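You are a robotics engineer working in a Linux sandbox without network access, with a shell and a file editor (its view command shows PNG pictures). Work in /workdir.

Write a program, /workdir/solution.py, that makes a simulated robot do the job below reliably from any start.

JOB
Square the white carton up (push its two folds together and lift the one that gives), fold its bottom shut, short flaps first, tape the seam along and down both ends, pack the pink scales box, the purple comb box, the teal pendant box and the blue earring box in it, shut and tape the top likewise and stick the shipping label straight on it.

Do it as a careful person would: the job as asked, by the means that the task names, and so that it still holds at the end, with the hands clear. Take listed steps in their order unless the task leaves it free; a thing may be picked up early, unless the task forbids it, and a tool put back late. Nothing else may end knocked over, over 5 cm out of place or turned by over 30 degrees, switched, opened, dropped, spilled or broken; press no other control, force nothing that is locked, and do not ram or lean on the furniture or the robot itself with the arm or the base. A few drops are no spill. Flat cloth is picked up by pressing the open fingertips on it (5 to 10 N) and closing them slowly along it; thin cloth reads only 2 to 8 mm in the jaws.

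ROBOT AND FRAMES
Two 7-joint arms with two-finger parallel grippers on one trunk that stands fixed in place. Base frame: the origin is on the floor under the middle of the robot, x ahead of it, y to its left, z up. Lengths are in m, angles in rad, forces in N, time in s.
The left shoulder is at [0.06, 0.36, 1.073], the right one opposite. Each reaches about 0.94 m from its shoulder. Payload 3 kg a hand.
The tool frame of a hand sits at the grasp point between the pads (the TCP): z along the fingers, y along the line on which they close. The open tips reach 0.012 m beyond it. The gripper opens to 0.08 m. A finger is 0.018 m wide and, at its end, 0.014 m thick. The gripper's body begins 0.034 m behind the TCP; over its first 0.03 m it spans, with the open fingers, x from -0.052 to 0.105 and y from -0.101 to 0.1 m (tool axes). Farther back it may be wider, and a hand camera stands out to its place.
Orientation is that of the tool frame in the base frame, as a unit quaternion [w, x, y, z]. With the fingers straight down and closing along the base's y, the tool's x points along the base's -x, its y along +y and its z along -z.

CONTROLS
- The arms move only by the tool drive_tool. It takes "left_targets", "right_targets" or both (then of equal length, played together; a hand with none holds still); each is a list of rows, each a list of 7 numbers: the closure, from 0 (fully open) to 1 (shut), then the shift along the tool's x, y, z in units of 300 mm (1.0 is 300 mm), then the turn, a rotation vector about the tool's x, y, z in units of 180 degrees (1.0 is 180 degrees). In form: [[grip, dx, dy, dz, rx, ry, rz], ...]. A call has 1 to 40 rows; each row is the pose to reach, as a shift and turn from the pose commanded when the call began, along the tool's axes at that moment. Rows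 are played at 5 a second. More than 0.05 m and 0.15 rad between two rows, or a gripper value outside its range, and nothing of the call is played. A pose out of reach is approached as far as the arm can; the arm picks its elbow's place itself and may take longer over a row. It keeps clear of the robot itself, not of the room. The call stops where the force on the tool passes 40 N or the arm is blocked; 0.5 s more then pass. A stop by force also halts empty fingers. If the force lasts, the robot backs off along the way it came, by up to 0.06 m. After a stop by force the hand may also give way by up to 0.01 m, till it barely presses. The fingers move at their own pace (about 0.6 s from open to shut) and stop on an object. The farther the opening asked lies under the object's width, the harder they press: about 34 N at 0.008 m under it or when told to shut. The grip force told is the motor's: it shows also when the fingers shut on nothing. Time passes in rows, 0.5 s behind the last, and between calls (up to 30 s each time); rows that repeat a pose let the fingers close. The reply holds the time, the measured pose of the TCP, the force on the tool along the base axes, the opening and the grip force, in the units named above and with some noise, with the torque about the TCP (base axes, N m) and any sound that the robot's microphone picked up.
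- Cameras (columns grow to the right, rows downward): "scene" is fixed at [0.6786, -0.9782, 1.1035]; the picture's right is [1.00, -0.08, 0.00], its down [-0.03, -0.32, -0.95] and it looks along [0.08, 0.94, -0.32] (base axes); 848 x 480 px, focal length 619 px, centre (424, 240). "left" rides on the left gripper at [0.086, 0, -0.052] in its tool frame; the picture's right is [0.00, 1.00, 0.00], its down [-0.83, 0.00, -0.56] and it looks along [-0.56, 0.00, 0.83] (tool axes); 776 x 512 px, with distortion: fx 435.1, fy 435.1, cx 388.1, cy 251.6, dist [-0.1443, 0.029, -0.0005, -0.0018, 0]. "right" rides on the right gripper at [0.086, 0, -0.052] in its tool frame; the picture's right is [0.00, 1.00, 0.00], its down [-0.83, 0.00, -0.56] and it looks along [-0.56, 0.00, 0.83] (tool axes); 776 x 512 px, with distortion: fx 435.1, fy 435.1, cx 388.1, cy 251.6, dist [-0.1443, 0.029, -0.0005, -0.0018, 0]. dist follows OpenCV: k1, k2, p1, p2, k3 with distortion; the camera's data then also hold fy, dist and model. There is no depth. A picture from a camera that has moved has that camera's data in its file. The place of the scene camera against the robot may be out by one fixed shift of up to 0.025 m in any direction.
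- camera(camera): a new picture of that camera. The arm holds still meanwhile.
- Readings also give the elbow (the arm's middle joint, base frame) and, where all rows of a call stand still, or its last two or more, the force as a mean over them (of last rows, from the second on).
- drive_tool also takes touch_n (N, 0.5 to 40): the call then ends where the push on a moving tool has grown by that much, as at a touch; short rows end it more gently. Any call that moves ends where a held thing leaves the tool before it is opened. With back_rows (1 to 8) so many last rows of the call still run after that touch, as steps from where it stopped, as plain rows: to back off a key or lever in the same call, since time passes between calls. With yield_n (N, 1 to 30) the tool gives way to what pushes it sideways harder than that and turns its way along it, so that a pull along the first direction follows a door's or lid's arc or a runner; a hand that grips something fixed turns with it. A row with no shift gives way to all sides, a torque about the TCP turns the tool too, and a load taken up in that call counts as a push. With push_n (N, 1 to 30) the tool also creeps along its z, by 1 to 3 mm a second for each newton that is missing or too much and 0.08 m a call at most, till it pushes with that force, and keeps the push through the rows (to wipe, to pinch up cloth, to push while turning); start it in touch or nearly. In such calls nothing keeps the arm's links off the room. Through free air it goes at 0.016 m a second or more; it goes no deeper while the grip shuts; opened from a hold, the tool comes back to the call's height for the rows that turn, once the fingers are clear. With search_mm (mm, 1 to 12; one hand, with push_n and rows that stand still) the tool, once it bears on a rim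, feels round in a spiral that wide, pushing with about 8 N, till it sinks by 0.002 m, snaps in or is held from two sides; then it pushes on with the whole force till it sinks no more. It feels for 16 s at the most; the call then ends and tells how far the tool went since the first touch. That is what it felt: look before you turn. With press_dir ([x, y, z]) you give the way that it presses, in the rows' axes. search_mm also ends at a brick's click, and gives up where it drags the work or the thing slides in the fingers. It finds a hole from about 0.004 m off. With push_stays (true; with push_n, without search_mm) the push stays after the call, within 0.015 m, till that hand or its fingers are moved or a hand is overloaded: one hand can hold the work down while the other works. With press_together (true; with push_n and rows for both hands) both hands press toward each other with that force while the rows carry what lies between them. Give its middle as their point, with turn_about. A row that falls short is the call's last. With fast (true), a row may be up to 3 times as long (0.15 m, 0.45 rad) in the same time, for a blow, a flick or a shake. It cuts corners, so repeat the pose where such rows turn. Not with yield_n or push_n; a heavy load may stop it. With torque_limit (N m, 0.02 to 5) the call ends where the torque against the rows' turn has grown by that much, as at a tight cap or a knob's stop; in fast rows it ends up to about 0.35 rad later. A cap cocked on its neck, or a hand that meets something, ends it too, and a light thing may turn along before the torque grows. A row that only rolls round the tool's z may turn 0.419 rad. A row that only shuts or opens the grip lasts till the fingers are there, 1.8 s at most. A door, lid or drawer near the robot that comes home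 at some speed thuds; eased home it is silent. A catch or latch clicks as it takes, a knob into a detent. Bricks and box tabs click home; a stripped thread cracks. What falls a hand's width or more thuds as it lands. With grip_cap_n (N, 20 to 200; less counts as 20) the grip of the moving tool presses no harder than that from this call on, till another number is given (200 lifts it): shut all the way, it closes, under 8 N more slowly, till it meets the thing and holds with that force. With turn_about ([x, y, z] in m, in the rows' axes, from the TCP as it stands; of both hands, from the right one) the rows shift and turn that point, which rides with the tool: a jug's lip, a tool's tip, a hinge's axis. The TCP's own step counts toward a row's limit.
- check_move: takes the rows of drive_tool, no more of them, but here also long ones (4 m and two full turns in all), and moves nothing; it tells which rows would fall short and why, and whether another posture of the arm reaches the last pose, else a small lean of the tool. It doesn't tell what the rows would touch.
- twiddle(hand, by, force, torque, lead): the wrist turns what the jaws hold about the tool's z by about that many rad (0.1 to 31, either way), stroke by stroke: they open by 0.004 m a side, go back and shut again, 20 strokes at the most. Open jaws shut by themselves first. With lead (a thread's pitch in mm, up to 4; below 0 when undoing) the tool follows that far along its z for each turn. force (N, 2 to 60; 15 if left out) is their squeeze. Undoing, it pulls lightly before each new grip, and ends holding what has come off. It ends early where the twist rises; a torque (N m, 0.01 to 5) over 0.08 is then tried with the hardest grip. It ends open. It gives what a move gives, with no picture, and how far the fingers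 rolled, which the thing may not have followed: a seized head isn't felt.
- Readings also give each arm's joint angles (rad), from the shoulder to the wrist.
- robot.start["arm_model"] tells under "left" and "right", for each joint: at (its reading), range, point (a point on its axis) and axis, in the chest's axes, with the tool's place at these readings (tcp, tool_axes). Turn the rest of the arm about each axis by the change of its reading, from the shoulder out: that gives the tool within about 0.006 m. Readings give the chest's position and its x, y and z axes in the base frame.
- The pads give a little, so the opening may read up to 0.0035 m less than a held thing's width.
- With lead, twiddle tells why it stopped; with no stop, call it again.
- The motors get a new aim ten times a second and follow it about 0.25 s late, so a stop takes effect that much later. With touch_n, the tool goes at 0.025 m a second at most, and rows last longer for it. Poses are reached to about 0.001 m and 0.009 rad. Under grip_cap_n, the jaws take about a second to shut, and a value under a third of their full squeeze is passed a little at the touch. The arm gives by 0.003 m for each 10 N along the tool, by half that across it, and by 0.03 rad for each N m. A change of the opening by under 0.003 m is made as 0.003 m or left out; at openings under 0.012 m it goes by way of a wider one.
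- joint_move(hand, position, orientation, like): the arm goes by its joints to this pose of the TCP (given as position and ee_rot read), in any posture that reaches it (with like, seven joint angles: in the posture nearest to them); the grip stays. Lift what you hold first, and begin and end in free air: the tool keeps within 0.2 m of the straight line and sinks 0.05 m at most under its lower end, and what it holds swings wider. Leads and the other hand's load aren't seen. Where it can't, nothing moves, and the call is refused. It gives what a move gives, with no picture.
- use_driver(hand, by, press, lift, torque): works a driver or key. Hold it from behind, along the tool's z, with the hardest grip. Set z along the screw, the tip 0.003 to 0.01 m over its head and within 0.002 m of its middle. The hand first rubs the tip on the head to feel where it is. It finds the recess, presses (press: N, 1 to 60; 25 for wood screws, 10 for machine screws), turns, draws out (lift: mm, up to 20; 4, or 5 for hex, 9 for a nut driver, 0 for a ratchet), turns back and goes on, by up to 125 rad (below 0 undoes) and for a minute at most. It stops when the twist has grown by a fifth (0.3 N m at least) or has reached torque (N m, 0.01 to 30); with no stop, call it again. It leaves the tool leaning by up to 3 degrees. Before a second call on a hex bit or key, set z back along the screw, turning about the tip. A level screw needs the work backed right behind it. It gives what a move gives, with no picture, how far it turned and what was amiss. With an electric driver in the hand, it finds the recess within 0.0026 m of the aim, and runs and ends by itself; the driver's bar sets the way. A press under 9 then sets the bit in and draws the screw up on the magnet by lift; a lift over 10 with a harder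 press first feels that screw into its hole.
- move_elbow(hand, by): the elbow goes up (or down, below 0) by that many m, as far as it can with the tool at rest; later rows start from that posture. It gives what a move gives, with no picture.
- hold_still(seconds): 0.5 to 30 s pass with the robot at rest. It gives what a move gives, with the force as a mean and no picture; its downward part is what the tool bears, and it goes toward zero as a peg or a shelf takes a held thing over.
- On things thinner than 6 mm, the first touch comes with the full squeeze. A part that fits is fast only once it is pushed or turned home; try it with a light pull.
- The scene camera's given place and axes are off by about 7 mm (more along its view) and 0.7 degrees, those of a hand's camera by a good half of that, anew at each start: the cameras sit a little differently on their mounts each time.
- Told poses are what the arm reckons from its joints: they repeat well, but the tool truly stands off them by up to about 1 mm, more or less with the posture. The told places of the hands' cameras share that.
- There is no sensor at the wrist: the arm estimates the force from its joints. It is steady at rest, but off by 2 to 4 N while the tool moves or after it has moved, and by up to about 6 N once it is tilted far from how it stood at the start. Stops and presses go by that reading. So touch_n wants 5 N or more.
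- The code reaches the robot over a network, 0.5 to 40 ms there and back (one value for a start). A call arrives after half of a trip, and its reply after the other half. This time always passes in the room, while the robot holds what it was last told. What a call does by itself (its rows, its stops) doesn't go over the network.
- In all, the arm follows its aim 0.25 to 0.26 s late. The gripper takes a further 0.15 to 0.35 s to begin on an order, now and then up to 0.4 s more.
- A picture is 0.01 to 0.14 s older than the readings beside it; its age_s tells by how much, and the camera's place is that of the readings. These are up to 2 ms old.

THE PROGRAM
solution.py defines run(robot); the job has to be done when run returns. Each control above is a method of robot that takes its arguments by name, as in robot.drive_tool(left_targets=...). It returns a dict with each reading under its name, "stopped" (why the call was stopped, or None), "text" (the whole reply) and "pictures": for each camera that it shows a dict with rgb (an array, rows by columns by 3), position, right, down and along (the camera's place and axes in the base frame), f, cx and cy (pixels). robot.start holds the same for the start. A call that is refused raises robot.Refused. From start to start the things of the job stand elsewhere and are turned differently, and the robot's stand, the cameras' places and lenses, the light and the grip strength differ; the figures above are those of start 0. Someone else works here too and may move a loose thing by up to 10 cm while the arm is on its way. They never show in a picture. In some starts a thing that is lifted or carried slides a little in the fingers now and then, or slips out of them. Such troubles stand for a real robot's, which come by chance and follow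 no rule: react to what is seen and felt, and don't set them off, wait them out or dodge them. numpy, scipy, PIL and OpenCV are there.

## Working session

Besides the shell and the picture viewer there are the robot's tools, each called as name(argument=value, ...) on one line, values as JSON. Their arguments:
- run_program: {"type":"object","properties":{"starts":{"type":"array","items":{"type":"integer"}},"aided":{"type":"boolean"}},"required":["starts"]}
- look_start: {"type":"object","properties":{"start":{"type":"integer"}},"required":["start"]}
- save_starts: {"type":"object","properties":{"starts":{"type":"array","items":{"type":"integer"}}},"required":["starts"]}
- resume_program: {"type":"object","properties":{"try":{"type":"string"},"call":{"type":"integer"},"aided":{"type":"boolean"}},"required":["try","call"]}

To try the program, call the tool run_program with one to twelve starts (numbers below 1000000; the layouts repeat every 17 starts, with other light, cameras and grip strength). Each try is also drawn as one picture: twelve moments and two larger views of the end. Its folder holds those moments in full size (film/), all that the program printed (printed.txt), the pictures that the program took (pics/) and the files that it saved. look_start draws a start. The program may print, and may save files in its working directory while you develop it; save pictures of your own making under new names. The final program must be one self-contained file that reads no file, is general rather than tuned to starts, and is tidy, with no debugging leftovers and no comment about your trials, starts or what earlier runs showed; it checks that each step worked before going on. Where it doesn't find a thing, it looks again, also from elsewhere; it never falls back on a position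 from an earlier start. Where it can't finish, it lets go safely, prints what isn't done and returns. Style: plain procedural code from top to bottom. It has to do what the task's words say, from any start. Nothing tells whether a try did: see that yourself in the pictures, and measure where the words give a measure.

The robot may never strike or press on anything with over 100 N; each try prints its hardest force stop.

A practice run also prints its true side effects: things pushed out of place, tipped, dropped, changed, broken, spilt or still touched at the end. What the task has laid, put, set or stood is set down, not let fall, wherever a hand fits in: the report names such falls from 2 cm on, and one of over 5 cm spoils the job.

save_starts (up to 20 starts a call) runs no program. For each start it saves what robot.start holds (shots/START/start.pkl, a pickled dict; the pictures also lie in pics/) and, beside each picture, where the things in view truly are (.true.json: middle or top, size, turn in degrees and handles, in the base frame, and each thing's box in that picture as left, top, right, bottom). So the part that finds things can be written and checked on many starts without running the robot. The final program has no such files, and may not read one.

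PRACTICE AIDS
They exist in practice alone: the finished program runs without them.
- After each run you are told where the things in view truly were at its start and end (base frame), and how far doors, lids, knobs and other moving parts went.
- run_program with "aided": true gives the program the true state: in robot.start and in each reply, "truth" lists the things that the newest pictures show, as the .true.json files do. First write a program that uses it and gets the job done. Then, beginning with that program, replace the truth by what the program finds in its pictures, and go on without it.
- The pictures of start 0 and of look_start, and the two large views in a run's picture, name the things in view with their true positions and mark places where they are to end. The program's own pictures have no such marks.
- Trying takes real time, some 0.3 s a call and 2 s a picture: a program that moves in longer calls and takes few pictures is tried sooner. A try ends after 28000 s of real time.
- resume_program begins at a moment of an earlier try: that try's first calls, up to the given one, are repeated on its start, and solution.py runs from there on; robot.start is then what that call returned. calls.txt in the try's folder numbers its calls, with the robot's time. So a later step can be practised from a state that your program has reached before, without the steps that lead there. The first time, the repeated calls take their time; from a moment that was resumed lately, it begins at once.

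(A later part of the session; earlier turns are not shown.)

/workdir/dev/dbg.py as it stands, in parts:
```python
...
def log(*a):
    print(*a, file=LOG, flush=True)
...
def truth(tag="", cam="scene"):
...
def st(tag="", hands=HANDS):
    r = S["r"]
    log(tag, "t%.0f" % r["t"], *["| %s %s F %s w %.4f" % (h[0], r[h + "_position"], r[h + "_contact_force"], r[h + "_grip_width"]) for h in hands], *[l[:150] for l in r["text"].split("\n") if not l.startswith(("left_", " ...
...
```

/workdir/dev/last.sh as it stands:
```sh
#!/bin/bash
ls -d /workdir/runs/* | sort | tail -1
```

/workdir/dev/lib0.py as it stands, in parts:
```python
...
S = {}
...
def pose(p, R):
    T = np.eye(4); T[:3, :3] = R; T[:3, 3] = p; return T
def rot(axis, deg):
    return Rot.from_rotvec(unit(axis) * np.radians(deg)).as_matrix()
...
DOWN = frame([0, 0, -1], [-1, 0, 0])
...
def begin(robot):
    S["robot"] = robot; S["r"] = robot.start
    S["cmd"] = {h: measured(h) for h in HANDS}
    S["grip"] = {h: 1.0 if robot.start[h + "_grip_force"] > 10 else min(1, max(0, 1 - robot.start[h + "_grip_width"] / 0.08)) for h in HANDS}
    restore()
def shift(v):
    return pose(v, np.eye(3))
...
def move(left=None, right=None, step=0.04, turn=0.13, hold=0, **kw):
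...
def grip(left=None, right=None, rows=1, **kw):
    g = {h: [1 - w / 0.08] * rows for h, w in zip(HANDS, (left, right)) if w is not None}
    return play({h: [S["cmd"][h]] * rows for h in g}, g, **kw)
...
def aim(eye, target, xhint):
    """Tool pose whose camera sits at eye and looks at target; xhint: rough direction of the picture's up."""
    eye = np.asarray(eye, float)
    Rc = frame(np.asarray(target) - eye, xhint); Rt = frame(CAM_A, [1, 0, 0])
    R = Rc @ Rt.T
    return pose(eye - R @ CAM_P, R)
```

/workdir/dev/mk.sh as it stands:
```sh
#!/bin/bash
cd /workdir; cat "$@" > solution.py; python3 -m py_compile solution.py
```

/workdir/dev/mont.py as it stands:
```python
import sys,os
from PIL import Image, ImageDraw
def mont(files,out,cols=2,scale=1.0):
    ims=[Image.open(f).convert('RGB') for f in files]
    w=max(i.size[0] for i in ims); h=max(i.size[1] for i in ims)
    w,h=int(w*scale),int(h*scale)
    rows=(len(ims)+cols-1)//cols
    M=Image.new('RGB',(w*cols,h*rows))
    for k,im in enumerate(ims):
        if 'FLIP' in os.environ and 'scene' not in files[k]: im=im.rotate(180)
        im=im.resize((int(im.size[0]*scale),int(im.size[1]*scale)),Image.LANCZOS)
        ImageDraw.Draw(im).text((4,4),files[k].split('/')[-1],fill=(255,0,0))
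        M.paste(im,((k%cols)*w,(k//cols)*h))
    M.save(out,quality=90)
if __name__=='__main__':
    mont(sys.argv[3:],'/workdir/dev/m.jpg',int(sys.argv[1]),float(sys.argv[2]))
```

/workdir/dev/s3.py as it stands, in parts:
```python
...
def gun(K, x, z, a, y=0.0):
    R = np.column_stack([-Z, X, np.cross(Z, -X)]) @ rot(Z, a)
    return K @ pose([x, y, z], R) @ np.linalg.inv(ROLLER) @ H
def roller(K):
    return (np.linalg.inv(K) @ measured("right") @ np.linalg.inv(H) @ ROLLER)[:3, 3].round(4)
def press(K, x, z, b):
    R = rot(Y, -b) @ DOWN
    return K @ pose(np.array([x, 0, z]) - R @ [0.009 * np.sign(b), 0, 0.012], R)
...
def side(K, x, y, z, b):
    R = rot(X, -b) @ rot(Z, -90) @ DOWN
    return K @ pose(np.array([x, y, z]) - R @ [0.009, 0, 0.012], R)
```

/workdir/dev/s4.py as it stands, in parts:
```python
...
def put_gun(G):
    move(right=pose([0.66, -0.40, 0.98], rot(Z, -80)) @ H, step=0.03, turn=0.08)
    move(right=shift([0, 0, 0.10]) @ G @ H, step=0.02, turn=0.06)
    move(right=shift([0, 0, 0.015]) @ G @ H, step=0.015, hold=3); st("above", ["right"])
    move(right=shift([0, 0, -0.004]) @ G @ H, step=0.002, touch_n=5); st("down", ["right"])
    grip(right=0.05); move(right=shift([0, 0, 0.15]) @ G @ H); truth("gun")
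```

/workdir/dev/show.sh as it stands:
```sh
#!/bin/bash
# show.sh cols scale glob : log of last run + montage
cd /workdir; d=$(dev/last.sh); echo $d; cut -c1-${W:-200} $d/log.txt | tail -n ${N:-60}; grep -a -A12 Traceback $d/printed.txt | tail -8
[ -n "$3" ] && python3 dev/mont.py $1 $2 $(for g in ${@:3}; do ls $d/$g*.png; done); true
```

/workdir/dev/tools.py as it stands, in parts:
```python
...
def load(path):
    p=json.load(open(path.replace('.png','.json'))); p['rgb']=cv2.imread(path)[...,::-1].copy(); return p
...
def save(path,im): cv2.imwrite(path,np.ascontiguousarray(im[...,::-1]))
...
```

```bash
cd /workdir; N=190 W=190 dev/show.sh 4 0.5 'v0'
```

```text
/workdir/runs/038_start9
restored 477.1 None
via t489 | l [0.4693, 0.0045, 0.9931] F [0.1, 1.1, 0.0] w 0.0799 | r [0.7696, -0.3062, 0.9926] F [0.3, -0.2, 0.1] w 0.0799
over t492 | l [0.4578, -0.1411, 0.9686] F [-0.7, 1.6, -1.0] w 0.0799 | r [0.8306, -0.1589, 0.9888] F [-0.6, -0.5, 1.2] w 0.0799
out t494 | l [0.4581, -0.1406, 0.9254] F [0.2, 1.9, -0.5] w 0.0799 | r [0.8318, -0.1579, 0.9439] F [0.0, -1.4, 0.9] w 0.0799
  #1 out [0.65, -0.059, 0.792] yaw 0.0 tilt 90 Bb=90.3 Bt=1.5 fb=90.3 ft=1.5 lb=90.6 lt=1.2 lw=91.0 rb=91.0 
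half t499 | l [0.5168, -0.1403, 0.8772] F [1.7, 1.0, 5.9] w 0.0799 | r [0.7794, -0.1546, 0.8873] F [-2.7, -0.9, 7.4] w 0.0799
  #2 half None yaw None tilt None Bb=90.3 Bt=1.5 fb=90.3 ft=1.5 lb=90.3 lt=63.3 lw=91.0 rb=90.5 rt=60.7 gun [0.735, -0.474, 0.769] 2.0 0
(0.042, 0.003, 10) t502 | l [0.5173, -0.1405, 0.86] F [3.0, 0.6, 4.2] w 0.0799 | r [0.7784, -0.154, 0.8682] F [-3.8, -2.4, 6.3] w 0.0799
  #3 z [0.649, -0.06, 0.792] yaw 0.0 tilt 90 Bb=90.3 Bt=1.3 fb=90.3 ft=1.5 lb=90.2 lt=82.3 lw=91.0 rb=90.3 rt=82.6 
(0.042, -0.02, 9) t504 | l [0.5164, -0.1404, 0.8374] F [0.1, -0.1, 5.2] w 0.0799 | r [0.7808, -0.154, 0.8456] F [-0.9, 0.2, 7.6] w 0.0799
  #4 z [0.649, -0.06, 0.792] yaw 0.0 tilt 90 Bb=90.2 Bt=1.3 fb=90.3 ft=1.5 lb=90.0 lt=120.4 lw=91.0 rb=90.0 rt=120.2 
(0.042, -0.036, 8) t506 | l [0.5161, -0.1405, 0.8212] F [1.7, -0.1, 4.7] w 0.0799 | r [0.7818, -0.154, 0.8389] F [-4.6, -0.1, 24.7] w 0.0799
  #5 z [0.649, -0.06, 0.792] yaw 0.0 tilt 90 Bb=90.2 Bt=2.6 fb=90.3 ft=-0.7 lb=90.0 lt=138.7 lw=91.0 rb=90.0 rt=130.6 gun [0.735, -0.474, 0.769] 2.0 0
(0.033, -0.037, 6) t508 | l [0.5086, -0.1398, 0.8173] F [4.5, 1.5, -0.2] w 0.0799 | r [0.7882, -0.1532, 0.8209] F [-4.4, -0.3, 2.3] w 0.0799
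  #6 z [0.649, -0.059, 0.792] yaw 0.0 tilt 90 Bb=90.2 Bt=-3.3 fb=90.3 ft=-0.8 lb=90.0 lt=150.5 lw=91.0 rb=90.0 rt=153.2 
(0.027, -0.037, 6) t510 | l [0.5021, -0.1395, 0.8172] F [5.8, 0.9, -1.1] w 0.0799 | r [0.7948, -0.1527, 0.8206] F [-4.9, 0.5, 0.7] w 0.0799
  #7 z [0.65, -0.06, 0.792] yaw 0.0 tilt 90 Bb=90.2 Bt=-2.4 fb=90.3 ft=-0.8 lb=90.0 lt=159.2 lw=91.0 rb=90.0 rt=161.5 
up t516 | l [0.5145, -0.1411, 0.954] F [-0.4, 2.2, -1.0] w 0.0799 | r [0.7803, -0.1547, 0.9618] F [1.4, -0.4, 0.0] w 0.0799
  #8 up [0.65, -0.06, 0.792] yaw 0.0 tilt 90 Bb=90.2 Bt=-1.5 fb=90.2 ft=-0.8 lb=90.0 lt=88.3 lw=91.0 rb=90.0 rt=88.8 
0 t523 | l [0.6243, -0.0353, 0.9104] F [-1.3, 2.4, -1.0] w 0.0500 | r [0.6747, -0.2566, 0.9104] F [-0.6, -2.6, 0.4] w 0.0500
45 t526 | l [0.6253, -0.086, 0.8976] F [-2.0, 10.9, 3.0] w 0.0500 | r [0.6751, -0.2064, 0.8971] F [0.5, -7.3, 3.5] w 0.0500
  #9 45 [0.65, -0.06, 0.792] yaw 0.0 tilt 90 Bb=90.2 Bt=42.4 fb=90.2 ft=40.9 lb=90.0 lt=88.3 lw=91.0 rb=90.0 rt=88.7 
90 t530 | l [0.6235, -0.1111, 0.8592] F [0.3, 2.6, 4.3] w 0.0500 | r [0.6748, -0.1809, 0.8585] F [-0.3, -1.0, 5.7] w 0.0500
  #10 90 None yaw None tilt None Bb=90.2 Bt=90.1 fb=90.2 ft=89.1 lb=90.0 lt=89.8 lw=91.0 rb=90.0 rt=89.8 gun [0.735, -0.474, 0.769] 2.0 0
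back t534 | l [0.6239, -0.0735, 0.9063] F [-2.1, 3.6, -0.9] w 0.0500 | r [0.6745, -0.2184, 0.9056] F [0.1, -0.6, 1.5] w 0.0500
  #11 back [0.649, -0.06, 0.792] yaw 0.0 tilt 90 Bb=90.2 Bt=46.6 fb=90.2 ft=46.0 lb=89.9 lt=88.3 lw=91.0 rb=89.9 rt=88.7 
```

View /workdir/dev/m.jpg

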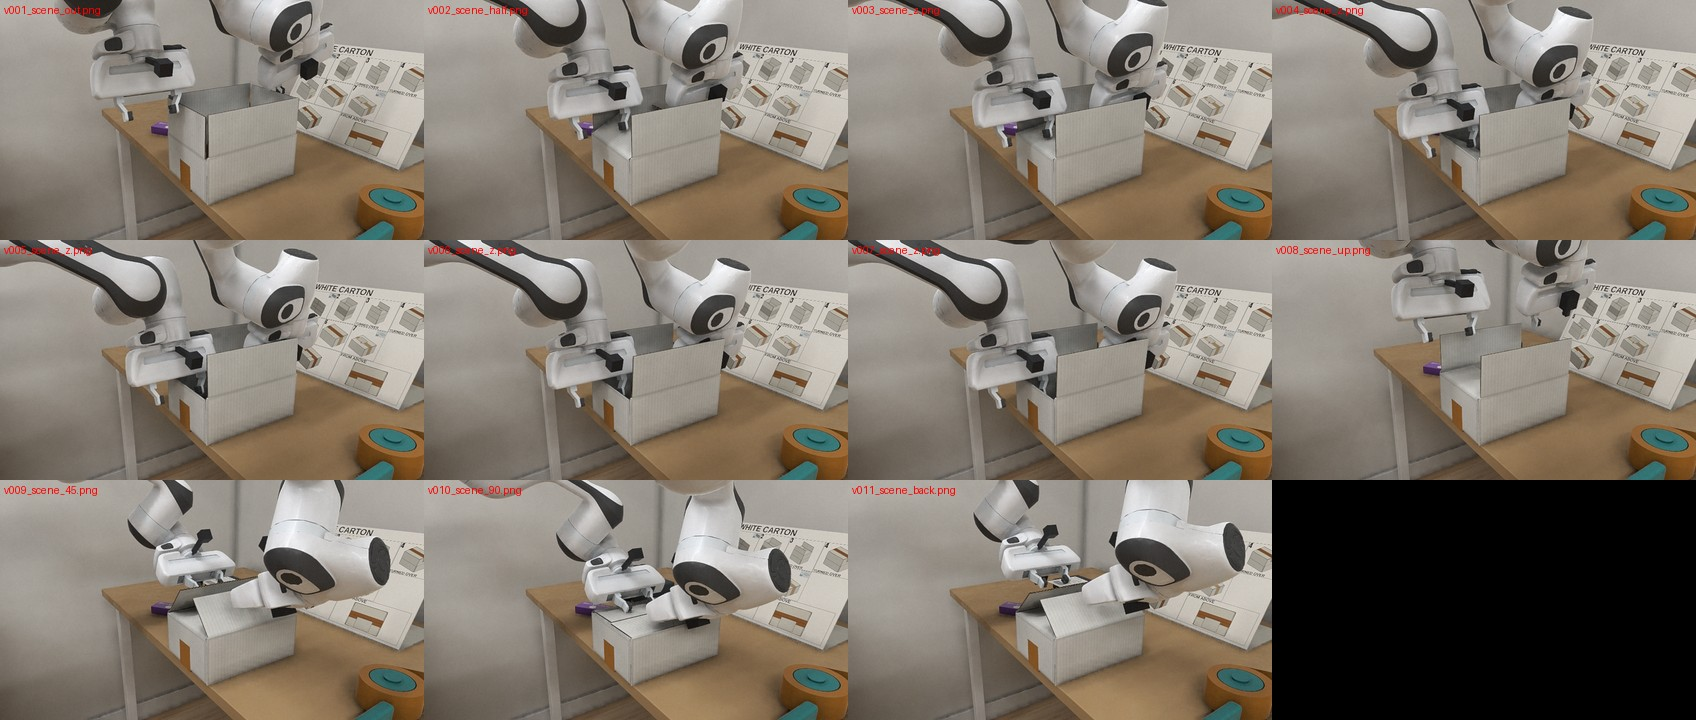

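```bash
cd /workdir
cat > dev/s7.py <<'EOF'
def tape(K, G):
    move(left=shift([0, 0.04, 0.08]) @ S["cmd"]["left"], right=shift([0, -0.1, 0.08]) @ S["cmd"]["right"])
    move(right=shift([0, 0, 0.25]) @ G @ H)
    grip(left=0.05)
    move(left=press(K, -0.07, 0.09, 25))
    move(left=press(K, -0.07, 0.004, 25), step=0.006, hold=3); st("press"); truth("press")
    move(left=press(K, -0.07, -0.003, 25), step=0.002, hold=3); st("press"); truth("press")
    grip(right=0.05)
    move(right=shift([0, 0, 0.12]) @ G @ H)
    move(right=G @ H, step=0.015, hold=3); st("at", ["right"])
    grip(right=0); st("grip", ["right"])
    move(right=shift([0, 0, 0.15]) @ G @ H, step=0.02, hold=3); st("up", ["right"])
    move(right=pose([0.66, -0.40, 0.98], rot(Z, -80)) @ H, turn=0.06, step=0.01); st("turned", ["right"])
    move(right=gun(K, 0.16, 0.02, 0, -0.15), turn=0.08); move(right=gun(K, 0.16, -0.05, 0), hold=3); st("ready"); truth("ready")
    move(right=gun(K, 0.14, -0.05, 0), step=0.005)
    move(right=gun(K, 0.128, -0.05, 0), step=0.002, hold=3); st("touch"); truth("touch"); log(roller(K))
    x = 0.128
    move(right=gun(K, x, -0.003, 0), step=0.004, hold=3); st("up"); truth("up")
    c = x - 0.011
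    move(right=[gun(K, c + 0.011 * np.cos(a), -0.002 + 0.011 * np.sin(a), np.degrees(a) / 6) for a in np.radians([20, 40, 60, 75, 90])], hold=3); st("edge"); truth("edge")
    move(right=gun(K, 0.07, 0.008, 15), step=0.004, hold=3); st("top"); truth("top")
    move(left=[press(K, -0.07, 0.02, 25), shift([0, 0.16, 0.03]) @ press(K, -0.07, 0.02, 25)], step=0.02); st("off"); truth("off")
    grip(left=0.08)
    move(left=side(K, 0, 0.12, 0.06, 35))
    move(left=side(K, 0, 0.062, 0.01, 35)); move(left=side(K, 0, 0.062, -0.008, 35), step=0.002, hold=3); st("side"); truth("side", "left")
    move(right=gun(K, 0.0, 0.008, 35), step=0.006, hold=3); st("top"); truth("top")
    c = -0.1235
    move(right=gun(K, c + 0.003, 0.008, 45), step=0.005, hold=3); st("top")
    move(right=[gun(K, c + x, z, 48) for x, z in ((-0.003, 0.007), (-0.008, 0.003), (-0.012, -0.003), (-0.013, -0.008))], hold=3, step=0.002); st("edge", ["right"])
    move(right=gun(K, c - 0.007, -0.008, 50), hold=3, step=0.002); st("in", ["right"])
    move(right=gun(K, c - 0.007, -0.06, 50), step=0.004, hold=3); st("down"); truth("down")
    for a in (45, 40, 35, 30):
        move(right=gun(K, c - 0.009, -0.06, a), step=0.008, hold=3); st("cut %d" % a)
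        if "snap" in S["r"]["text"]: break
    truth("cut")
    move(right=[gun(K, c - 0.05, -0.06, 40), gun(K, c - 0.05, 0.05, 20), gun(K, c - 0.05, 0.05, 20, -0.2)], step=0.01, hold=3); st("away"); truth("away")
    put_gun(G)
    move(left=shift([0, 0, 0.1]) @ S["cmd"]["left"]); truth("end")
EOF
cat > dev/p.py <<'EOF'
def run(robot):
    begin(robot)
    K = pose([0.648, -0.147, 0.8457], np.eye(3))
    tape(K, pose([0.735, -0.474, 0.769], rot(Z, 2)))
    move(left=pose([0.6, -0.1, 1.05], DOWN)); truth("end", "left")
EOF
dev/mk.sh dev/lib0.py dev/dbg.py dev/s[1-7].py dev/p.py; tail -2 runs/038_start9/calls.txt
```

```text
327 533.5 s drive_tool
328 533.5 s camera
```

resume_program(try="038_start9", call=327, aided=true)

```text
start 9: the program ran to its end; ended at 657 s after 57 calls; force stops 0; side effects: teal pendant box was let fall 3 cm into its place; blue earring box was let fall 3 cm into its place; picture: runs/039_start9/film.png
truly, at the start (base frame, m): white carton middle [0.725, -0.065, 0.742], turned -90.0 degrees; pink scales box middle [0.586, 0.123, 0.756], turned 176.0 degrees; white carton inside top [0.68, -0.065, 0.828], turned -90.0 degrees; purple comb box middle [0.718, 0.169, 0.752], turned 80.0 degrees; teal pendant box middle [0.59, 0.364, 0.754], turned -85.0 degrees; blue earring box middle [0.723, 0.354, 0.755], turned 147.0 degrees; shipping label middle [0.83, 0.17, 0.815], turned -90.0 degrees; white carton back bottom flap middle [0.631, -0.235, 0.752], turned to 0.0 degrees (shut 90.0, open 0.0); white carton right bottom flap middle [0.635, -0.27, 0.745], turned to -0.0 degrees (shut 90.0, open 0.0); white carton front bottom flap middle [0.631, -0.065, 0.742], turned to 0.0 degrees (shut 90.0, open 0.0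); white carton left bottom flap middle [0.635, -0.03, 0.749], turned to 0.0 degrees (shut 90.0, open 0.0); white carton back wall middle [0.725, -0.235, 0.752], turned to 178.0 degrees (shut 90.0, open 0.0); white carton right wall middle [0.725, -0.271, 0.745], turned to 2.0 degrees (shut 90.0, open 0.0); white carton left wall middle [0.725, -0.03, 0.749], turned to 2.0 degrees (shut 90.0, open 0.0); white carton back top flap middle [0.819, -0.235, 0.752], turned to 0.0 degrees (shut 90.0, open 0.0); white carton right top flap middle [0.815, -0.27, 0.745], turned to -0.0 degrees (shut 90.0, open 0.0)
truly, at the end (base frame, m): white carton middle [0.65, -0.061, 0.792], turned 1.0 degrees; purple comb box middle [0.642, 0.169, 0.752], turned 124.0 degrees; shipping label middle [0.83, 0.17, 0.815], turned -90.0 degrees; teal tape gun middle [0.735, -0.474, 0.769], turned 2.0 degrees; white carton front top flap middle [0.65, -0.105, 0.843], turned to 90.3 degrees (shut 90.0, open 0.0); white carton left top flap middle [0.57, -0.15, 0.839], turned to 90.0 degrees (shut 90.0, open 0.0); white carton back top flap middle [0.648, -0.192, 0.843], turned to 90.2 degrees (shut 90.0, open 0.0); white carton right top flap middle [0.728, -0.147, 0.839], turned to 90.0 degrees (shut 90.0, open 0.0); white carton left wall middle [0.527, -0.15, 0.792], turned to 91.0 degrees (shut 90.0, open 0.0); white carton back wall middle [0.648, -0.235, 0.792], turned to 89.0 degrees (shut 90.0, open 0.0); white carton right wall middle [0.771, -0.147, 0.792], turned to 91.0 degrees (shut 90.0, open 0.0); white carton back bottom flap middle [0.648, -0.192, 0.742], turned to 90.0 degrees (shut 90.0, open 0.0)
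truly, parts that move: white carton back bottom flap turns from 90 (shut) to 0 (open) degrees: 0 at the start, 0 to 90.3 on the way, 90 at the end; white carton right bottom flap turns from 90 (shut) to 0 (open) degrees: -0 at the start, -0 to 91 on the way, 89.8 at the end; white carton front bottom flap turns from 90 (shut) to 0 (open) degrees: 0 at the start, 0 to 90.3 on the way, 90 at the end; white carton left bottom flap turns from 90 (shut) to 0 (open) degrees: 0 at the start, 0 to 90.6 on the way, 89.7 at the end; white carton back wall turns from 90 (shut) to 0 (open) degrees: 178 at the start, 89 to 178 on the way, 89 at the end; white carton right wall turns from 90 (shut) to 0 (open) degrees: 2 at the start, 2 to 91 on the way, 91 at the end; white carton left wall turns from 90 (shut) to 0 (open) degrees: 2 at the start, 2 to 91 on the way, 91 at the end; white carton back top flap turns from 90 (shut) to 0 (open) degrees: 0 at the start, -3.3 to 90.2 on the way, 90.2 at the end
```

```bash
cd /workdir; N=190 W=190 dev/show.sh 4 0.5 'v0' | sed 's/Bb=[0-9.]*//;s/[flr]b=[0-9.]*//g;s/lw=[0-9.]*//'
```

```text
/workdir/runs/039_start9
restored 533.5 533.5
press t548 | l [0.5814, -0.1459, 0.867] F [-0.7, 2.2, 8.4] w 0.0497 | r [0.6856, -0.4924, 1.0194] F [-0.1, -1.1, 1.2] w 0.0500
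  #1 press [0.649, -0.061, 0.792] yaw 1.0 tilt 90  Bt=83.0  ft=82.3  lt=89.5   rt=89.4 
press t550 | l [0.5812, -0.146, 0.8614] F [1.8, 0.4, 9.9] w 0.0496 | r [0.6856, -0.4924, 1.0194] F [-0.1, -1.1, 1.1] w 0.0500
  #2 press [0.649, -0.061, 0.792] yaw 1.0 tilt 90  Bt=88.3  ft=88.2  lt=89.7   rt=89.7 
at t555 | r [0.6854, -0.4927, 0.7691] F [0.2, -0.8, 1.2] w 0.0500
grip t557 | r [0.6851, -0.4926, 0.7692] F [-0.8, -1.1, 2.3] w 0.0220
up t560 | r [0.6867, -0.4922, 0.9199] F [-1.1, -0.3, -4.1] w 0.0220
turned t566 | r [0.6361, -0.3542, 0.9805] F [0.4, 0.1, -3.0] w 0.0220
ready t573 | l [0.5811, -0.1458, 0.86] F [-1.6, 1.5, 7.3] w 0.0498 | r [0.8442, -0.1472, 0.9878] F [0.1, -2.7, -4.1] w 0.0220
  #3 ready [0.648, -0.061, 0.792] yaw 1.0 tilt 90  Bt=89.5  ft=89.4  lt=89.7   rt=89.7 gun [0.861, -0.147, 0.938] -93.0 90
touch t577 | l [0.5811, -0.1458, 0.8601] F [-1.8, 1.6, 7.5] w 0.0498 | r [0.8123, -0.1477, 0.9881] F [4.4, -1.5, -4.0] w 0.0220 heard: rip
  #4 touch [0.648, -0.061, 0.792] yaw 1.0 tilt 90  Bt=89.5  ft=89.3  lt=89.7  rt=89.7 gun [0.831, -0.147, 0.939] -7.0 90
[ 0.1332 -0.001  -0.0508]
up t580 | l [0.5811, -0.1458, 0.8601] F [-1.8, 1.6, 7.5] w 0.0498 | r [0.8127, -0.1478, 1.0358] F [3.1, -1.4, -4.2] w 0.0220 heard: rip
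  #5 up [0.648, -0.061, 0.792] yaw 1.0 tilt 90  Bt=89.5  ft=89.3  lt=89.7  rt=89.7 gun [0.831, -0.147, 0.986] -8.0 90
edge t583 | l [0.5811, -0.1458, 0.8598] F [-0.9, 1.7, 6.7] w 0.0498 | r [0.749, -0.1474, 1.0507] F [0.4, -1.7, 2.9] w 0.0220 heard: rip
  #6 edge [0.648, -0.061, 0.792] yaw 1.0 tilt 90  Bt=89.6  ft=89.8  lt=89.7  rt=89.7 gun [0.778, -0.147, 1.007] -1.0 90
top t586 | l [0.5811, -0.1458, 0.8593] F [-0.8, 1.2, 5.6] w 0.0498 | r [0.7033, -0.1473, 1.0503] F [1.0, -3.0, 2.3] w 0.0220 heard: rip, rip
  #7 top [0.648, -0.061, 0.792] yaw 1.0 tilt 90  Bt=90.2  ft=90.2  lt=90.0  rt=90.0 gun [0.733, -0.147, 1.006] 0.0 90
off t590 | l [0.5815, 0.014, 0.9101] F [0.7, 0.4, -1.2] w 0.0500 | r [0.7033, -0.1472, 1.0503] F [0.8, -2.9, 2.8] w 0.0220
  #8 off [0.648, -0.061, 0.792] yaw 1.0 tilt 90 Bt=90.2  ft=90.3  lt=90.0   rt=90.0 gun [0.733, -0.147, 1.006] 0.0 90
side t598 | l [0.6475, -0.0848, 0.8594] F [-5.0, 3.4, 14.1] w 0.0798 | r [0.7023, -0.1472, 1.0501] F [0.5, -2.4, 2.8] w 0.0220
  #9 side [0.648, -0.061, 0.792] yaw 1.0 tilt 90  Bt=90.2  ft=90.3  lt=90.0  rt=90.0 gun [0.732, -0.147, 1.006] -1.0 90
top t604 | l [0.6476, -0.0848, 0.8594] F [-4.9, 3.3, 14.1] w 0.0798 | r [0.5666, -0.1471, 1.0322] F [-0.1, -2.5, 1.4] w 0.0218 heard: rip, rip, rip, rip
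  #10 top [0.649, -0.061, 0.792] yaw 1.0 tilt 90  Bt=90.2  ft=90.3  lt=90.0  rt=90.0 gun [0.609, -0.147, 1.001] 0.0 90
top t612 | l [0.6476, -0.0848, 0.8594] F [-4.6, 3.3, 14.2] w 0.0799 | r [0.4161, -0.1472, 1.0151] F [-0.2, -0.8, 2.2] w 0.0218 heard: rip, rip, rip, rip
edge t616 | r [0.392, -0.1465, 0.9922] F [0.5, -2.1, -4.1] w 0.0220
in t618 | r [0.3913, -0.147, 0.9879] F [-3.4, -1.8, -3.5] w 0.0220 heard: rip
down t622 | l [0.6486, -0.0849, 0.8595] F [-0.9, 1.7, 13.0] w 0.0799 | r [0.3918, -0.1465, 0.9356] F [-5.4, -2.2, -3.2] w 0.0221 heard: rip, snap, rip
  #11 down [0.65, -0.061, 0.792] yaw 1.0 tilt 90  Bt=90.2  ft=90.3  lt=90.0  rt=90.0 gun [0.441, -0.146, 0.915] 0.0 90
cut 45 t624 | l [0.6486, -0.0849, 0.8595] F [-1.0, 1.5, 13.0] w 0.0799 | r [0.4038, -0.1472, 0.9462] F [-2.0, -2.1, -4.5] w 0.0221
cut 40 t625 | l [0.6486, -0.0849, 0.8595] F [-1.0, 1.6, 13.0] w 0.0799 | r [0.4178, -0.147, 0.9553] F [-3.9, -3.0, -4.4] w 0.0221 heard: snap
  #12 cut [0.65, -0.061, 0.792] yaw 1.0 tilt 90  Bt=90.2  ft=90.3  lt=90.0  rt=90.0 gun [0.463, -0.147, 0.927] 0.0 90
away t635 | l [0.6486, -0.0849, 0.8595] F [-1.1, 1.8, 13.1] w 0.0799 | r [0.4418, -0.347, 1.0883] F [-0.6, -2.5, -2.3] w 0.0221
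  #13 away [0.65, -0.061, 0.792] yaw 1.0 tilt 90  Bt=90.2  ft=90.3  lt=90.0  rt=90.0 gun [0.475, -0.347, 1.047] 0.0 90
above t647 | r [0.6854, -0.4926, 0.7842] F [0.8, 0.2, -1.0] w 0.0220
down t650 | r [0.685, -0.4931, 0.7694] F [0.5, 0.2, -0.8] w 0.0220 stopped in row 10 (right hand): the force on the tool changed by as much as was asked; the commanded pose now lies on the r
  #14 gun [0.65, -0.061, 0.792] yaw 1.0 tilt 90  Bt=90.2  ft=90.3  lt=90.0  rt=90.0 gun [0.735, -0.474, 0.769] 2.0 0
  #15 end [0.65, -0.061, 0.792] yaw 1.0 tilt 90  Bt=90.2  ft=90.3  lt=90.0  rt=90.0 gun [0.735, -0.474, 0.769] 2.0 0
  #16 end [0.65, -0.061, 0.792] yaw 1.0 tilt 90  Bt=90.2 ft=90.3  lt=90.0  rt=90.0 gun [0.735, -0.474, 0.769] 2.0 0
```

View /workdir/dev/m.jpg

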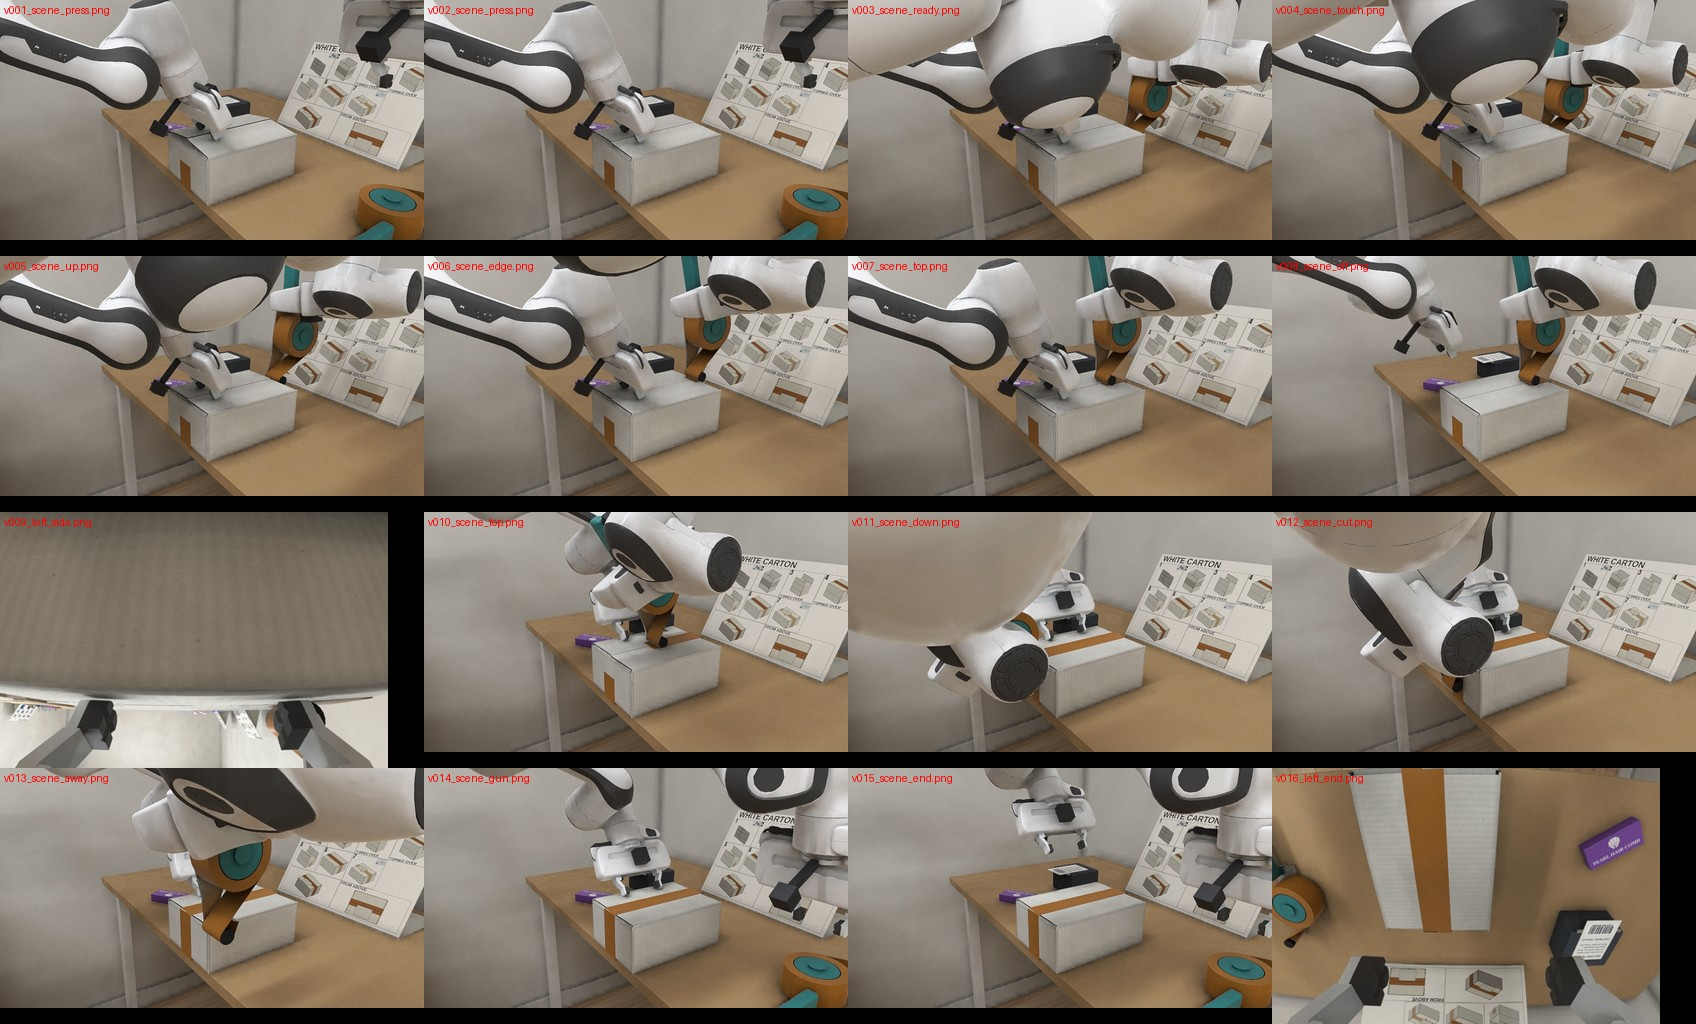

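```bash
cd /workdir
python3 - <<'EOF'
import sys; sys.path.insert(0,'dev')
from tools import *
p=load('runs/039_start9/v015_scene_end.png')
im=p['rgb'][220:420,310:560]; save('dev/a.png',cv2.resize(im,None,fx=4,fy=4,interpolation=cv2.INTER_CUBIC))
EOF
grep -n "" runs/039_start9/calls.txt | sed -n 366,380p; grep -E "^(down|in|cut|edge)" runs/028_start9/log.txt | cut -c1-200
```

```text
366:366 621.9 s drive_tool
367:367 621.9 s camera
368:368 623.5 s drive_tool
369:369 625.2 s drive_tool
370:370 625.3 s camera
371:371 633.9 s drive_tool
372:372 635.0 s drive_tool
373:373 635.0 s camera
374:374 639.6 s drive_tool
375:375 645.0 s drive_tool
376:376 647.3 s drive_tool
377:377 650.0 s drive_tool
378:378 651.1 s drive_tool
379:379 652.4 s drive_tool
380:380 652.5 s camera
edge t228 | r [0.3966, -0.1505, 1.0939] F [0.3, -1.6, -4.5] w 0.0220
edge t230 | r [0.392, -0.1502, 1.0896] F [0.5, -1.5, -3.8] w 0.0220
edge t232 | r [0.3882, -0.1496, 1.0842] F [0.3, -2.7, -4.2] w 0.0220
edge t234 | r [0.3865, -0.1502, 1.0787] F [0.1, -2.2, -3.1] w 0.0220
in -0.011 t236 | r [0.3829, -0.1502, 1.0742] F [-0.1, -2.3, -3.5] w 0.0220
in -0.009 t237 | r [0.3845, -0.1498, 1.0741] F [-2.5, -2.3, -3.1] w 0.0220 heard: rip
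in -0.007 t238 | r [0.3863, -0.1501, 1.0749] F [-4.1, -2.7, -3.6] w 0.0220
down t240 | l [0.6414, -0.0835, 0.9433] F [-2.0, 3.0, 14.8] w 0.0799 | r [0.3862, -0.1497, 1.0673] F [-3.6, -3.0, -3.0] w 0.0221
down t242 | l [0.6414, -0.0835, 0.9433] F [-1.9, 3.0, 14.9] w 0.0799 | r [0.3862, -0.1501, 1.0571] F [-2.3, -2.7, -3.5] w 0.0221 heard: rip
down t244 | l [0.6414, -0.0835, 0.9433] F [-1.8, 3.1, 14.9] w 0.0799 | r [0.3866, -0.1497, 1.0422] F [-2.1, -2.4, -3.8] w 0.0221
down t246 | l [0.6414, -0.0834, 0.9433] F [-1.9, 3.1, 15.0] w 0.0799 | r [0.3863, -0.1496, 1.0222] F [-2.9, -2.2, -3.9] w 0.0221 heard: rip
cut 45 t247 | l [0.6415, -0.0834, 0.9433] F [-1.7, 3.2, 14.7] w 0.0799 | r [0.3984, -0.1499, 1.0327] F [-1.0, -2.6, -4.0] w 0.0221
cut 40 t249 | l [0.6415, -0.0833, 0.9433] F [-1.6, 3.3, 14.7] w 0.0799 | r [0.4125, -0.1499, 1.0414] F [-3.7, -2.4, -3.8] w 0.0221 heard: snap
```

View /workdir/dev/a.png

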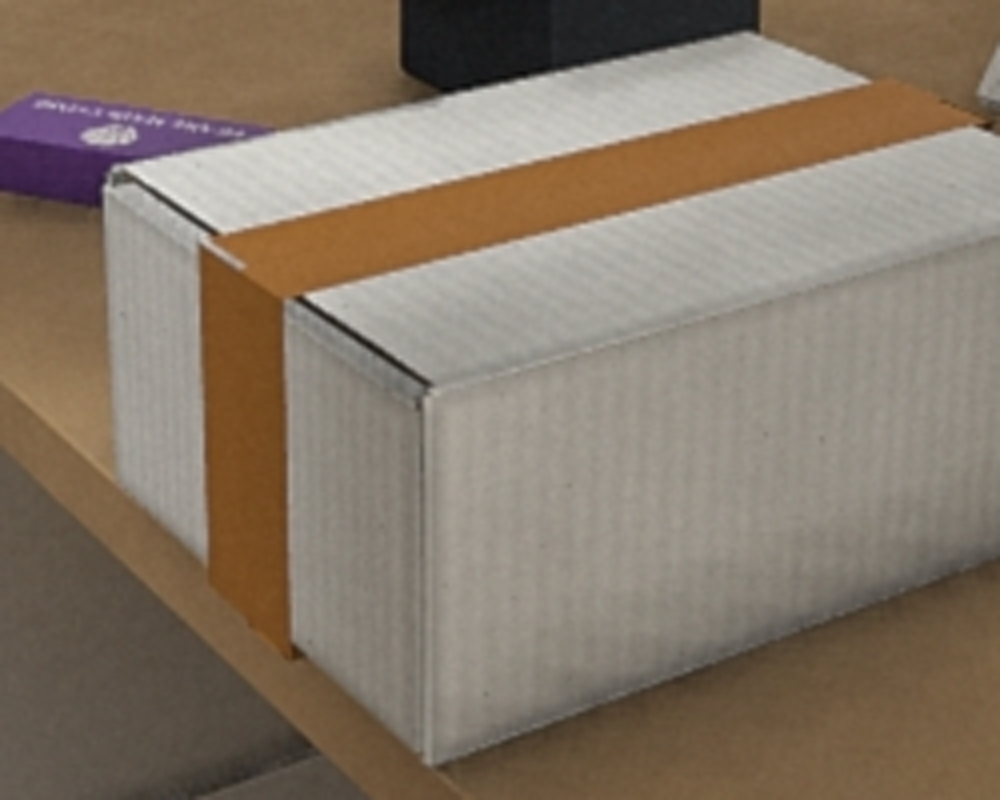

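```bash
cd /workdir; cat > dev/p.py <<'EOF'
def run(robot):
    begin(robot)
    K = pose([0.648, -0.147, 0.8457], np.eye(3)); c = -0.1235
    log(roller(K))
    for z in np.arange(-0.012, -0.062, -0.004):
        move(right=gun(K, c - 0.007, z, 50), step=0.004); st("down %.3f" % z, ["right"]); log(roller(K), S["r"]["right_wrist_torque"])
        if "snap" in S["r"]["text"]: break
    move(right=[gun(K, c - 0.05, z, 50), gun(K, c - 0.05, 0.05, 20), gun(K, c - 0.05, 0.05, 20, -0.2)], step=0.01, hold=3); st("away")
    move(left=shift([0, 0, 0.1]) @ S["cmd"]["left"]); move(left=aim([0.40, -0.12, 0.92], [0.54, -0.145, 0.82], [0, 0, -1])); truth("end", "left")
EOF
dev/mk.sh dev/lib0.py dev/dbg.py dev/s[1-7].py dev/p.py; sed -n 362,366p runs/039_start9/calls.txt
```

```text
362 604.1 s camera
363 611.5 s drive_tool
364 616.4 s drive_tool
365 618.1 s drive_tool
366 621.9 s drive_tool
```

resume_program(try="039_start9", call=365, aided=true)

```text
start 9: the program ran to its end; ended at 642 s after 18 calls; force stops 1, the hardest at 42 N; side effects: parcel back top is still touched; teal pendant box was let fall 3 cm into its place; blue earring box was let fall 3 cm into its place; picture: runs/040_start9/film.png
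truly, at the start (base frame, m): white carton middle [0.725, -0.065, 0.742], turned -90.0 degrees; pink scales box middle [0.586, 0.123, 0.756], turned 176.0 degrees; white carton inside top [0.68, -0.065, 0.828], turned -90.0 degrees; purple comb box middle [0.718, 0.169, 0.752], turned 80.0 degrees; teal pendant box middle [0.59, 0.364, 0.754], turned -85.0 degrees; blue earring box middle [0.723, 0.354, 0.755], turned 147.0 degrees; shipping label middle [0.83, 0.17, 0.815], turned -90.0 degrees; white carton back bottom flap middle [0.631, -0.235, 0.752], turned to 0.0 degrees (shut 90.0, open 0.0); white carton right bottom flap middle [0.635, -0.27, 0.745], turned to -0.0 degrees (shut 90.0, open 0.0); white carton front bottom flap middle [0.631, -0.065, 0.742], turned to 0.0 degrees (shut 90.0, open 0.0); white carton left bottom flap middle [0.635, -0.03, 0.749], turned to 0.0 degrees (shut 90.0, open 0.0); white carton back wall middle [0.725, -0.235, 0.752], turned to 178.0 degrees (shut 90.0, open 0.0); white carton right wall middle [0.725, -0.271, 0.745], turned to 2.0 degrees (shut 90.0, open 0.0); white carton left wall middle [0.725, -0.03, 0.749], turned to 2.0 degrees (shut 90.0, open 0.0); white carton back top flap middle [0.819, -0.235, 0.752], turned to 0.0 degrees (shut 90.0, open 0.0); white carton right top flap middle [0.815, -0.27, 0.745], turned to -0.0 degrees (shut 90.0, open 0.0)
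truly, at the end (base frame, m): white carton middle [0.612, -0.006, 0.792], turned -11.0 degrees; purple comb box middle [0.642, 0.169, 0.752], turned 124.0 degrees; shipping label middle [0.83, 0.17, 0.815], turned -90.0 degrees; white carton left top flap middle [0.517, -0.078, 0.84], turned to 88.7 degrees (shut 90.0, open 0.0); white carton back top flap middle [0.584, -0.139, 0.863], turned to 63.2 degrees (shut 90.0, open 0.0); white carton left wall middle [0.475, -0.069, 0.792], turned to 91.0 degrees (shut 90.0, open 0.0); white carton back wall middle [0.577, -0.177, 0.792], turned to 89.0 degrees (shut 90.0, open 0.0); white carton front top flap middle [0.606, -0.04, 0.87], turned to 52.2 degrees (shut 90.0, open 0.0); white carton back bottom flap middle [0.585, -0.134, 0.742], turned to 90.0 degrees (shut 90.0, open 0.0); white carton right top flap middle [0.672, -0.105, 0.84], turned to 88.5 degrees (shut 90.0, open 0.0); white carton right wall middle [0.714, -0.114, 0.792], turned to 91.0 degrees (shut 90.0, open 0.0)
truly, parts that move: white carton back bottom flap turns from 90 (shut) to 0 (open) degrees: 0 at the start, 0 to 90.2 on the way, 90 at the end; white carton right bottom flap turns from 90 (shut) to 0 (open) degrees: -0 at the start, -0 to 89.9 on the way, 89.7 at the end; white carton front bottom flap turns from 90 (shut) to 0 (open) degrees: 0 at the start, 0 to 90.2 on the way, 90 at the end; white carton left bottom flap turns from 90 (shut) to 0 (open) degrees: 0 at the start, 0 to 89.9 on the way, 89.7 at the end; white carton back wall turns from 90 (shut) to 0 (open) degrees: 178 at the start, 89 to 178 on the way, 89 at the end; white carton right wall turns from 90 (shut) to 0 (open) degrees: 2 at the start, 2 to 91 on the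 way, 91 at the end; white carton left wall turns from 90 (shut) to 0 (open) degrees: 2 at the start, 2 to 91 on the way, 91 at the end; white carton back top flap turns from 90 (shut) to 0 (open) degrees: 0 at the start, 0 to 89 on the way, 63.2 at the end
```

```bash
cd /workdir; N=190 W=190 FLIP=1 dev/show.sh 1 1 'v0'
```

```text
/workdir/runs/040_start9
restored 614.7 None
[-1.304e-01 -1.000e-04 -5.850e-02]
down -0.012 t618 | r [0.3929, -0.1477, 0.984] F [-0.3, -1.9, 0.2] w 0.0000 stops so far: 1, the hardest at 42 N
[-0.1301 -0.0011 -0.0122] [-0.09, -0.29, 0.05]
down -0.016 t618 | r [0.3926, -0.1475, 0.9796] F [-0.8, -2.7, 0.3] w 0.0000 stops so far: 1, the hardest at 42 N
[-0.1302 -0.0006 -0.0165] [-0.06, -0.31, 0.12]
down -0.020 t619 | r [0.3925, -0.1473, 0.9762] F [-0.5, -2.2, 0.4] w 0.0000 stops so far: 1, the hardest at 42 N
[-0.1303 -0.0004 -0.0199] [0.02, -0.24, 0.15]
down -0.024 t620 | r [0.393, -0.1474, 0.9711] F [-0.5, -1.8, 0.6] w 0.0000 stops so far: 1, the hardest at 42 N
[-0.1298 -0.0005 -0.025 ] [-0.09, -0.25, 0.14]
down -0.028 t621 | r [0.3928, -0.1475, 0.9669] F [-1.1, -1.4, 0.8] w 0.0000 stops so far: 1, the hardest at 42 N
[-0.13   -0.0006 -0.0292] [-0.09, -0.26, 0.15]
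down -0.032 t621 | r [0.3932, -0.1469, 0.9638] F [-1.2, -1.3, 0.8] w 0.0000 stops so far: 1, the hardest at 42 N
[-0.1296 -0.     -0.0323] [-0.12, -0.31, 0.09]
down -0.036 t622 | r [0.3935, -0.1473, 0.9594] F [-0.3, -1.6, 0.5] w 0.0000 stops so far: 1, the hardest at 42 N
[-0.1293 -0.0004 -0.0367] [-0.1, -0.16, 0.14]
down -0.040 t623 | r [0.3932, -0.1472, 0.9552] F [0.1, -1.8, 0.1] w 0.0000 stops so far: 1, the hardest at 42 N
[-0.1296 -0.0003 -0.0409] [0.03, -0.19, 0.22]
down -0.044 t624 | r [0.3933, -0.1472, 0.9515] F [0.1, -2.0, 0.1] w 0.0000 stops so far: 1, the hardest at 42 N
[-0.1295 -0.0003 -0.0446] [0.03, -0.19, 0.25]
down -0.048 t624 | r [0.3928, -0.1471, 0.947] F [0.2, -2.0, 0.2] w 0.0000 stops so far: 1, the hardest at 42 N
[-0.13   -0.0002 -0.0491] [-0.07, -0.11, 0.28]
down -0.052 t625 | r [0.3935, -0.1474, 0.9434] F [0.6, -1.8, 0.8] w 0.0000 stops so far: 1, the hardest at 42 N
[-0.1293 -0.0005 -0.0527] [-0.14, -0.21, 0.31]
down -0.056 t626 | r [0.3933, -0.1473, 0.9391] F [0.4, -2.2, 1.4] w 0.0000 stops so far: 1, the hardest at 42 N
[-0.1295 -0.0004 -0.057 ] [-0.22, -0.17, 0.23]
down -0.060 t627 | r [0.393, -0.1473, 0.9355] F [0.4, -1.7, 1.5] w 0.0000 stops so far: 1, the hardest at 42 N
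[-0.1298 -0.0004 -0.0606] [-0.24, -0.2, 0.2]
away t637 | l [0.6523, -0.0829, 0.8892] F [-1.6, 4.5, 6.8] w 0.0799 | r [0.4414, -0.3474, 1.0875] F [0.2, -1.4, 0.8] w 0.0000 stops so far: 1, the hardest at 42 N
  #1 end [0.612, -0.006, 0.792] yaw -11.0 tilt 90 Bb=90.0 Bt=63.2 fb=90.0 ft=52.2 lb=89.7 lt=88.7 lw=91.0 rb=89.7 rt=88.5 
```

View /workdir/dev/m.jpg

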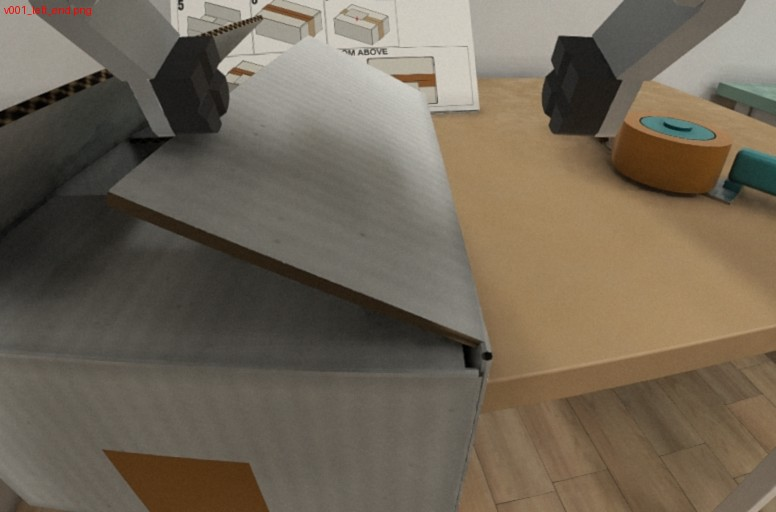

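```bash
cd /workdir
cat > dev/s8.py <<'EOF'
def pinch(p, yaw, pitch):
    """Fingertips meeting at p, the hand pointing along yaw and pitch degrees down, jaws one above the other."""
    R = rot(Z, yaw) @ rot(Y, pitch - 90) @ rot(Z, -90) @ DOWN
    return pose(np.asarray(p) - R @ [0, 0, 0.012], R)
EOF
cat > dev/p.py <<'EOF'
def run(robot):
    begin(robot)
    tip = np.array([0.773 + 0.017, 0.17, 0.815])
    move(right=pose([0.5, -0.45, 1.05], DOWN))
    grip(left=0.04)
    move(left=pinch(tip + [-0.05, 0, 0.12], 0, 50)); truth("over", "left")
    move(left=pinch(tip + [-0.03, 0, 0.036], 0, 50), hold=2); st("pre", ["left"]); truth("pre", "left")
    move(left=pinch(tip, 0, 50), step=0.004, hold=2, touch_n=8); st("at", ["left"]); truth("at", "left")
    grip(left=0); st("grip", ["left"]); T = truth("grip", "left"); log(T.get("shipping label"))
    for d in ([0, 0, 0.01], [-0.005, 0, 0.03], [-0.01, 0, 0.06], [-0.02, 0, 0.10], [-0.02, 0, 0.16]):
        move(left=pinch(tip + d, 0, 50), step=0.004, hold=2); st("peel", ["left"]); T = truth("peel", "left"); log(T.get("shipping label"))
    move(left=pinch([0.66, -0.1, 0.92], 0, 50), step=0.02, hold=3); st("over", ["left"]); T = truth("over", "left"); log(T.get("shipping label")); truth("over")
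EOF
dev/mk.sh dev/lib0.py dev/dbg.py dev/s[1-8].py dev/p.py
```

```text
(no output)
```

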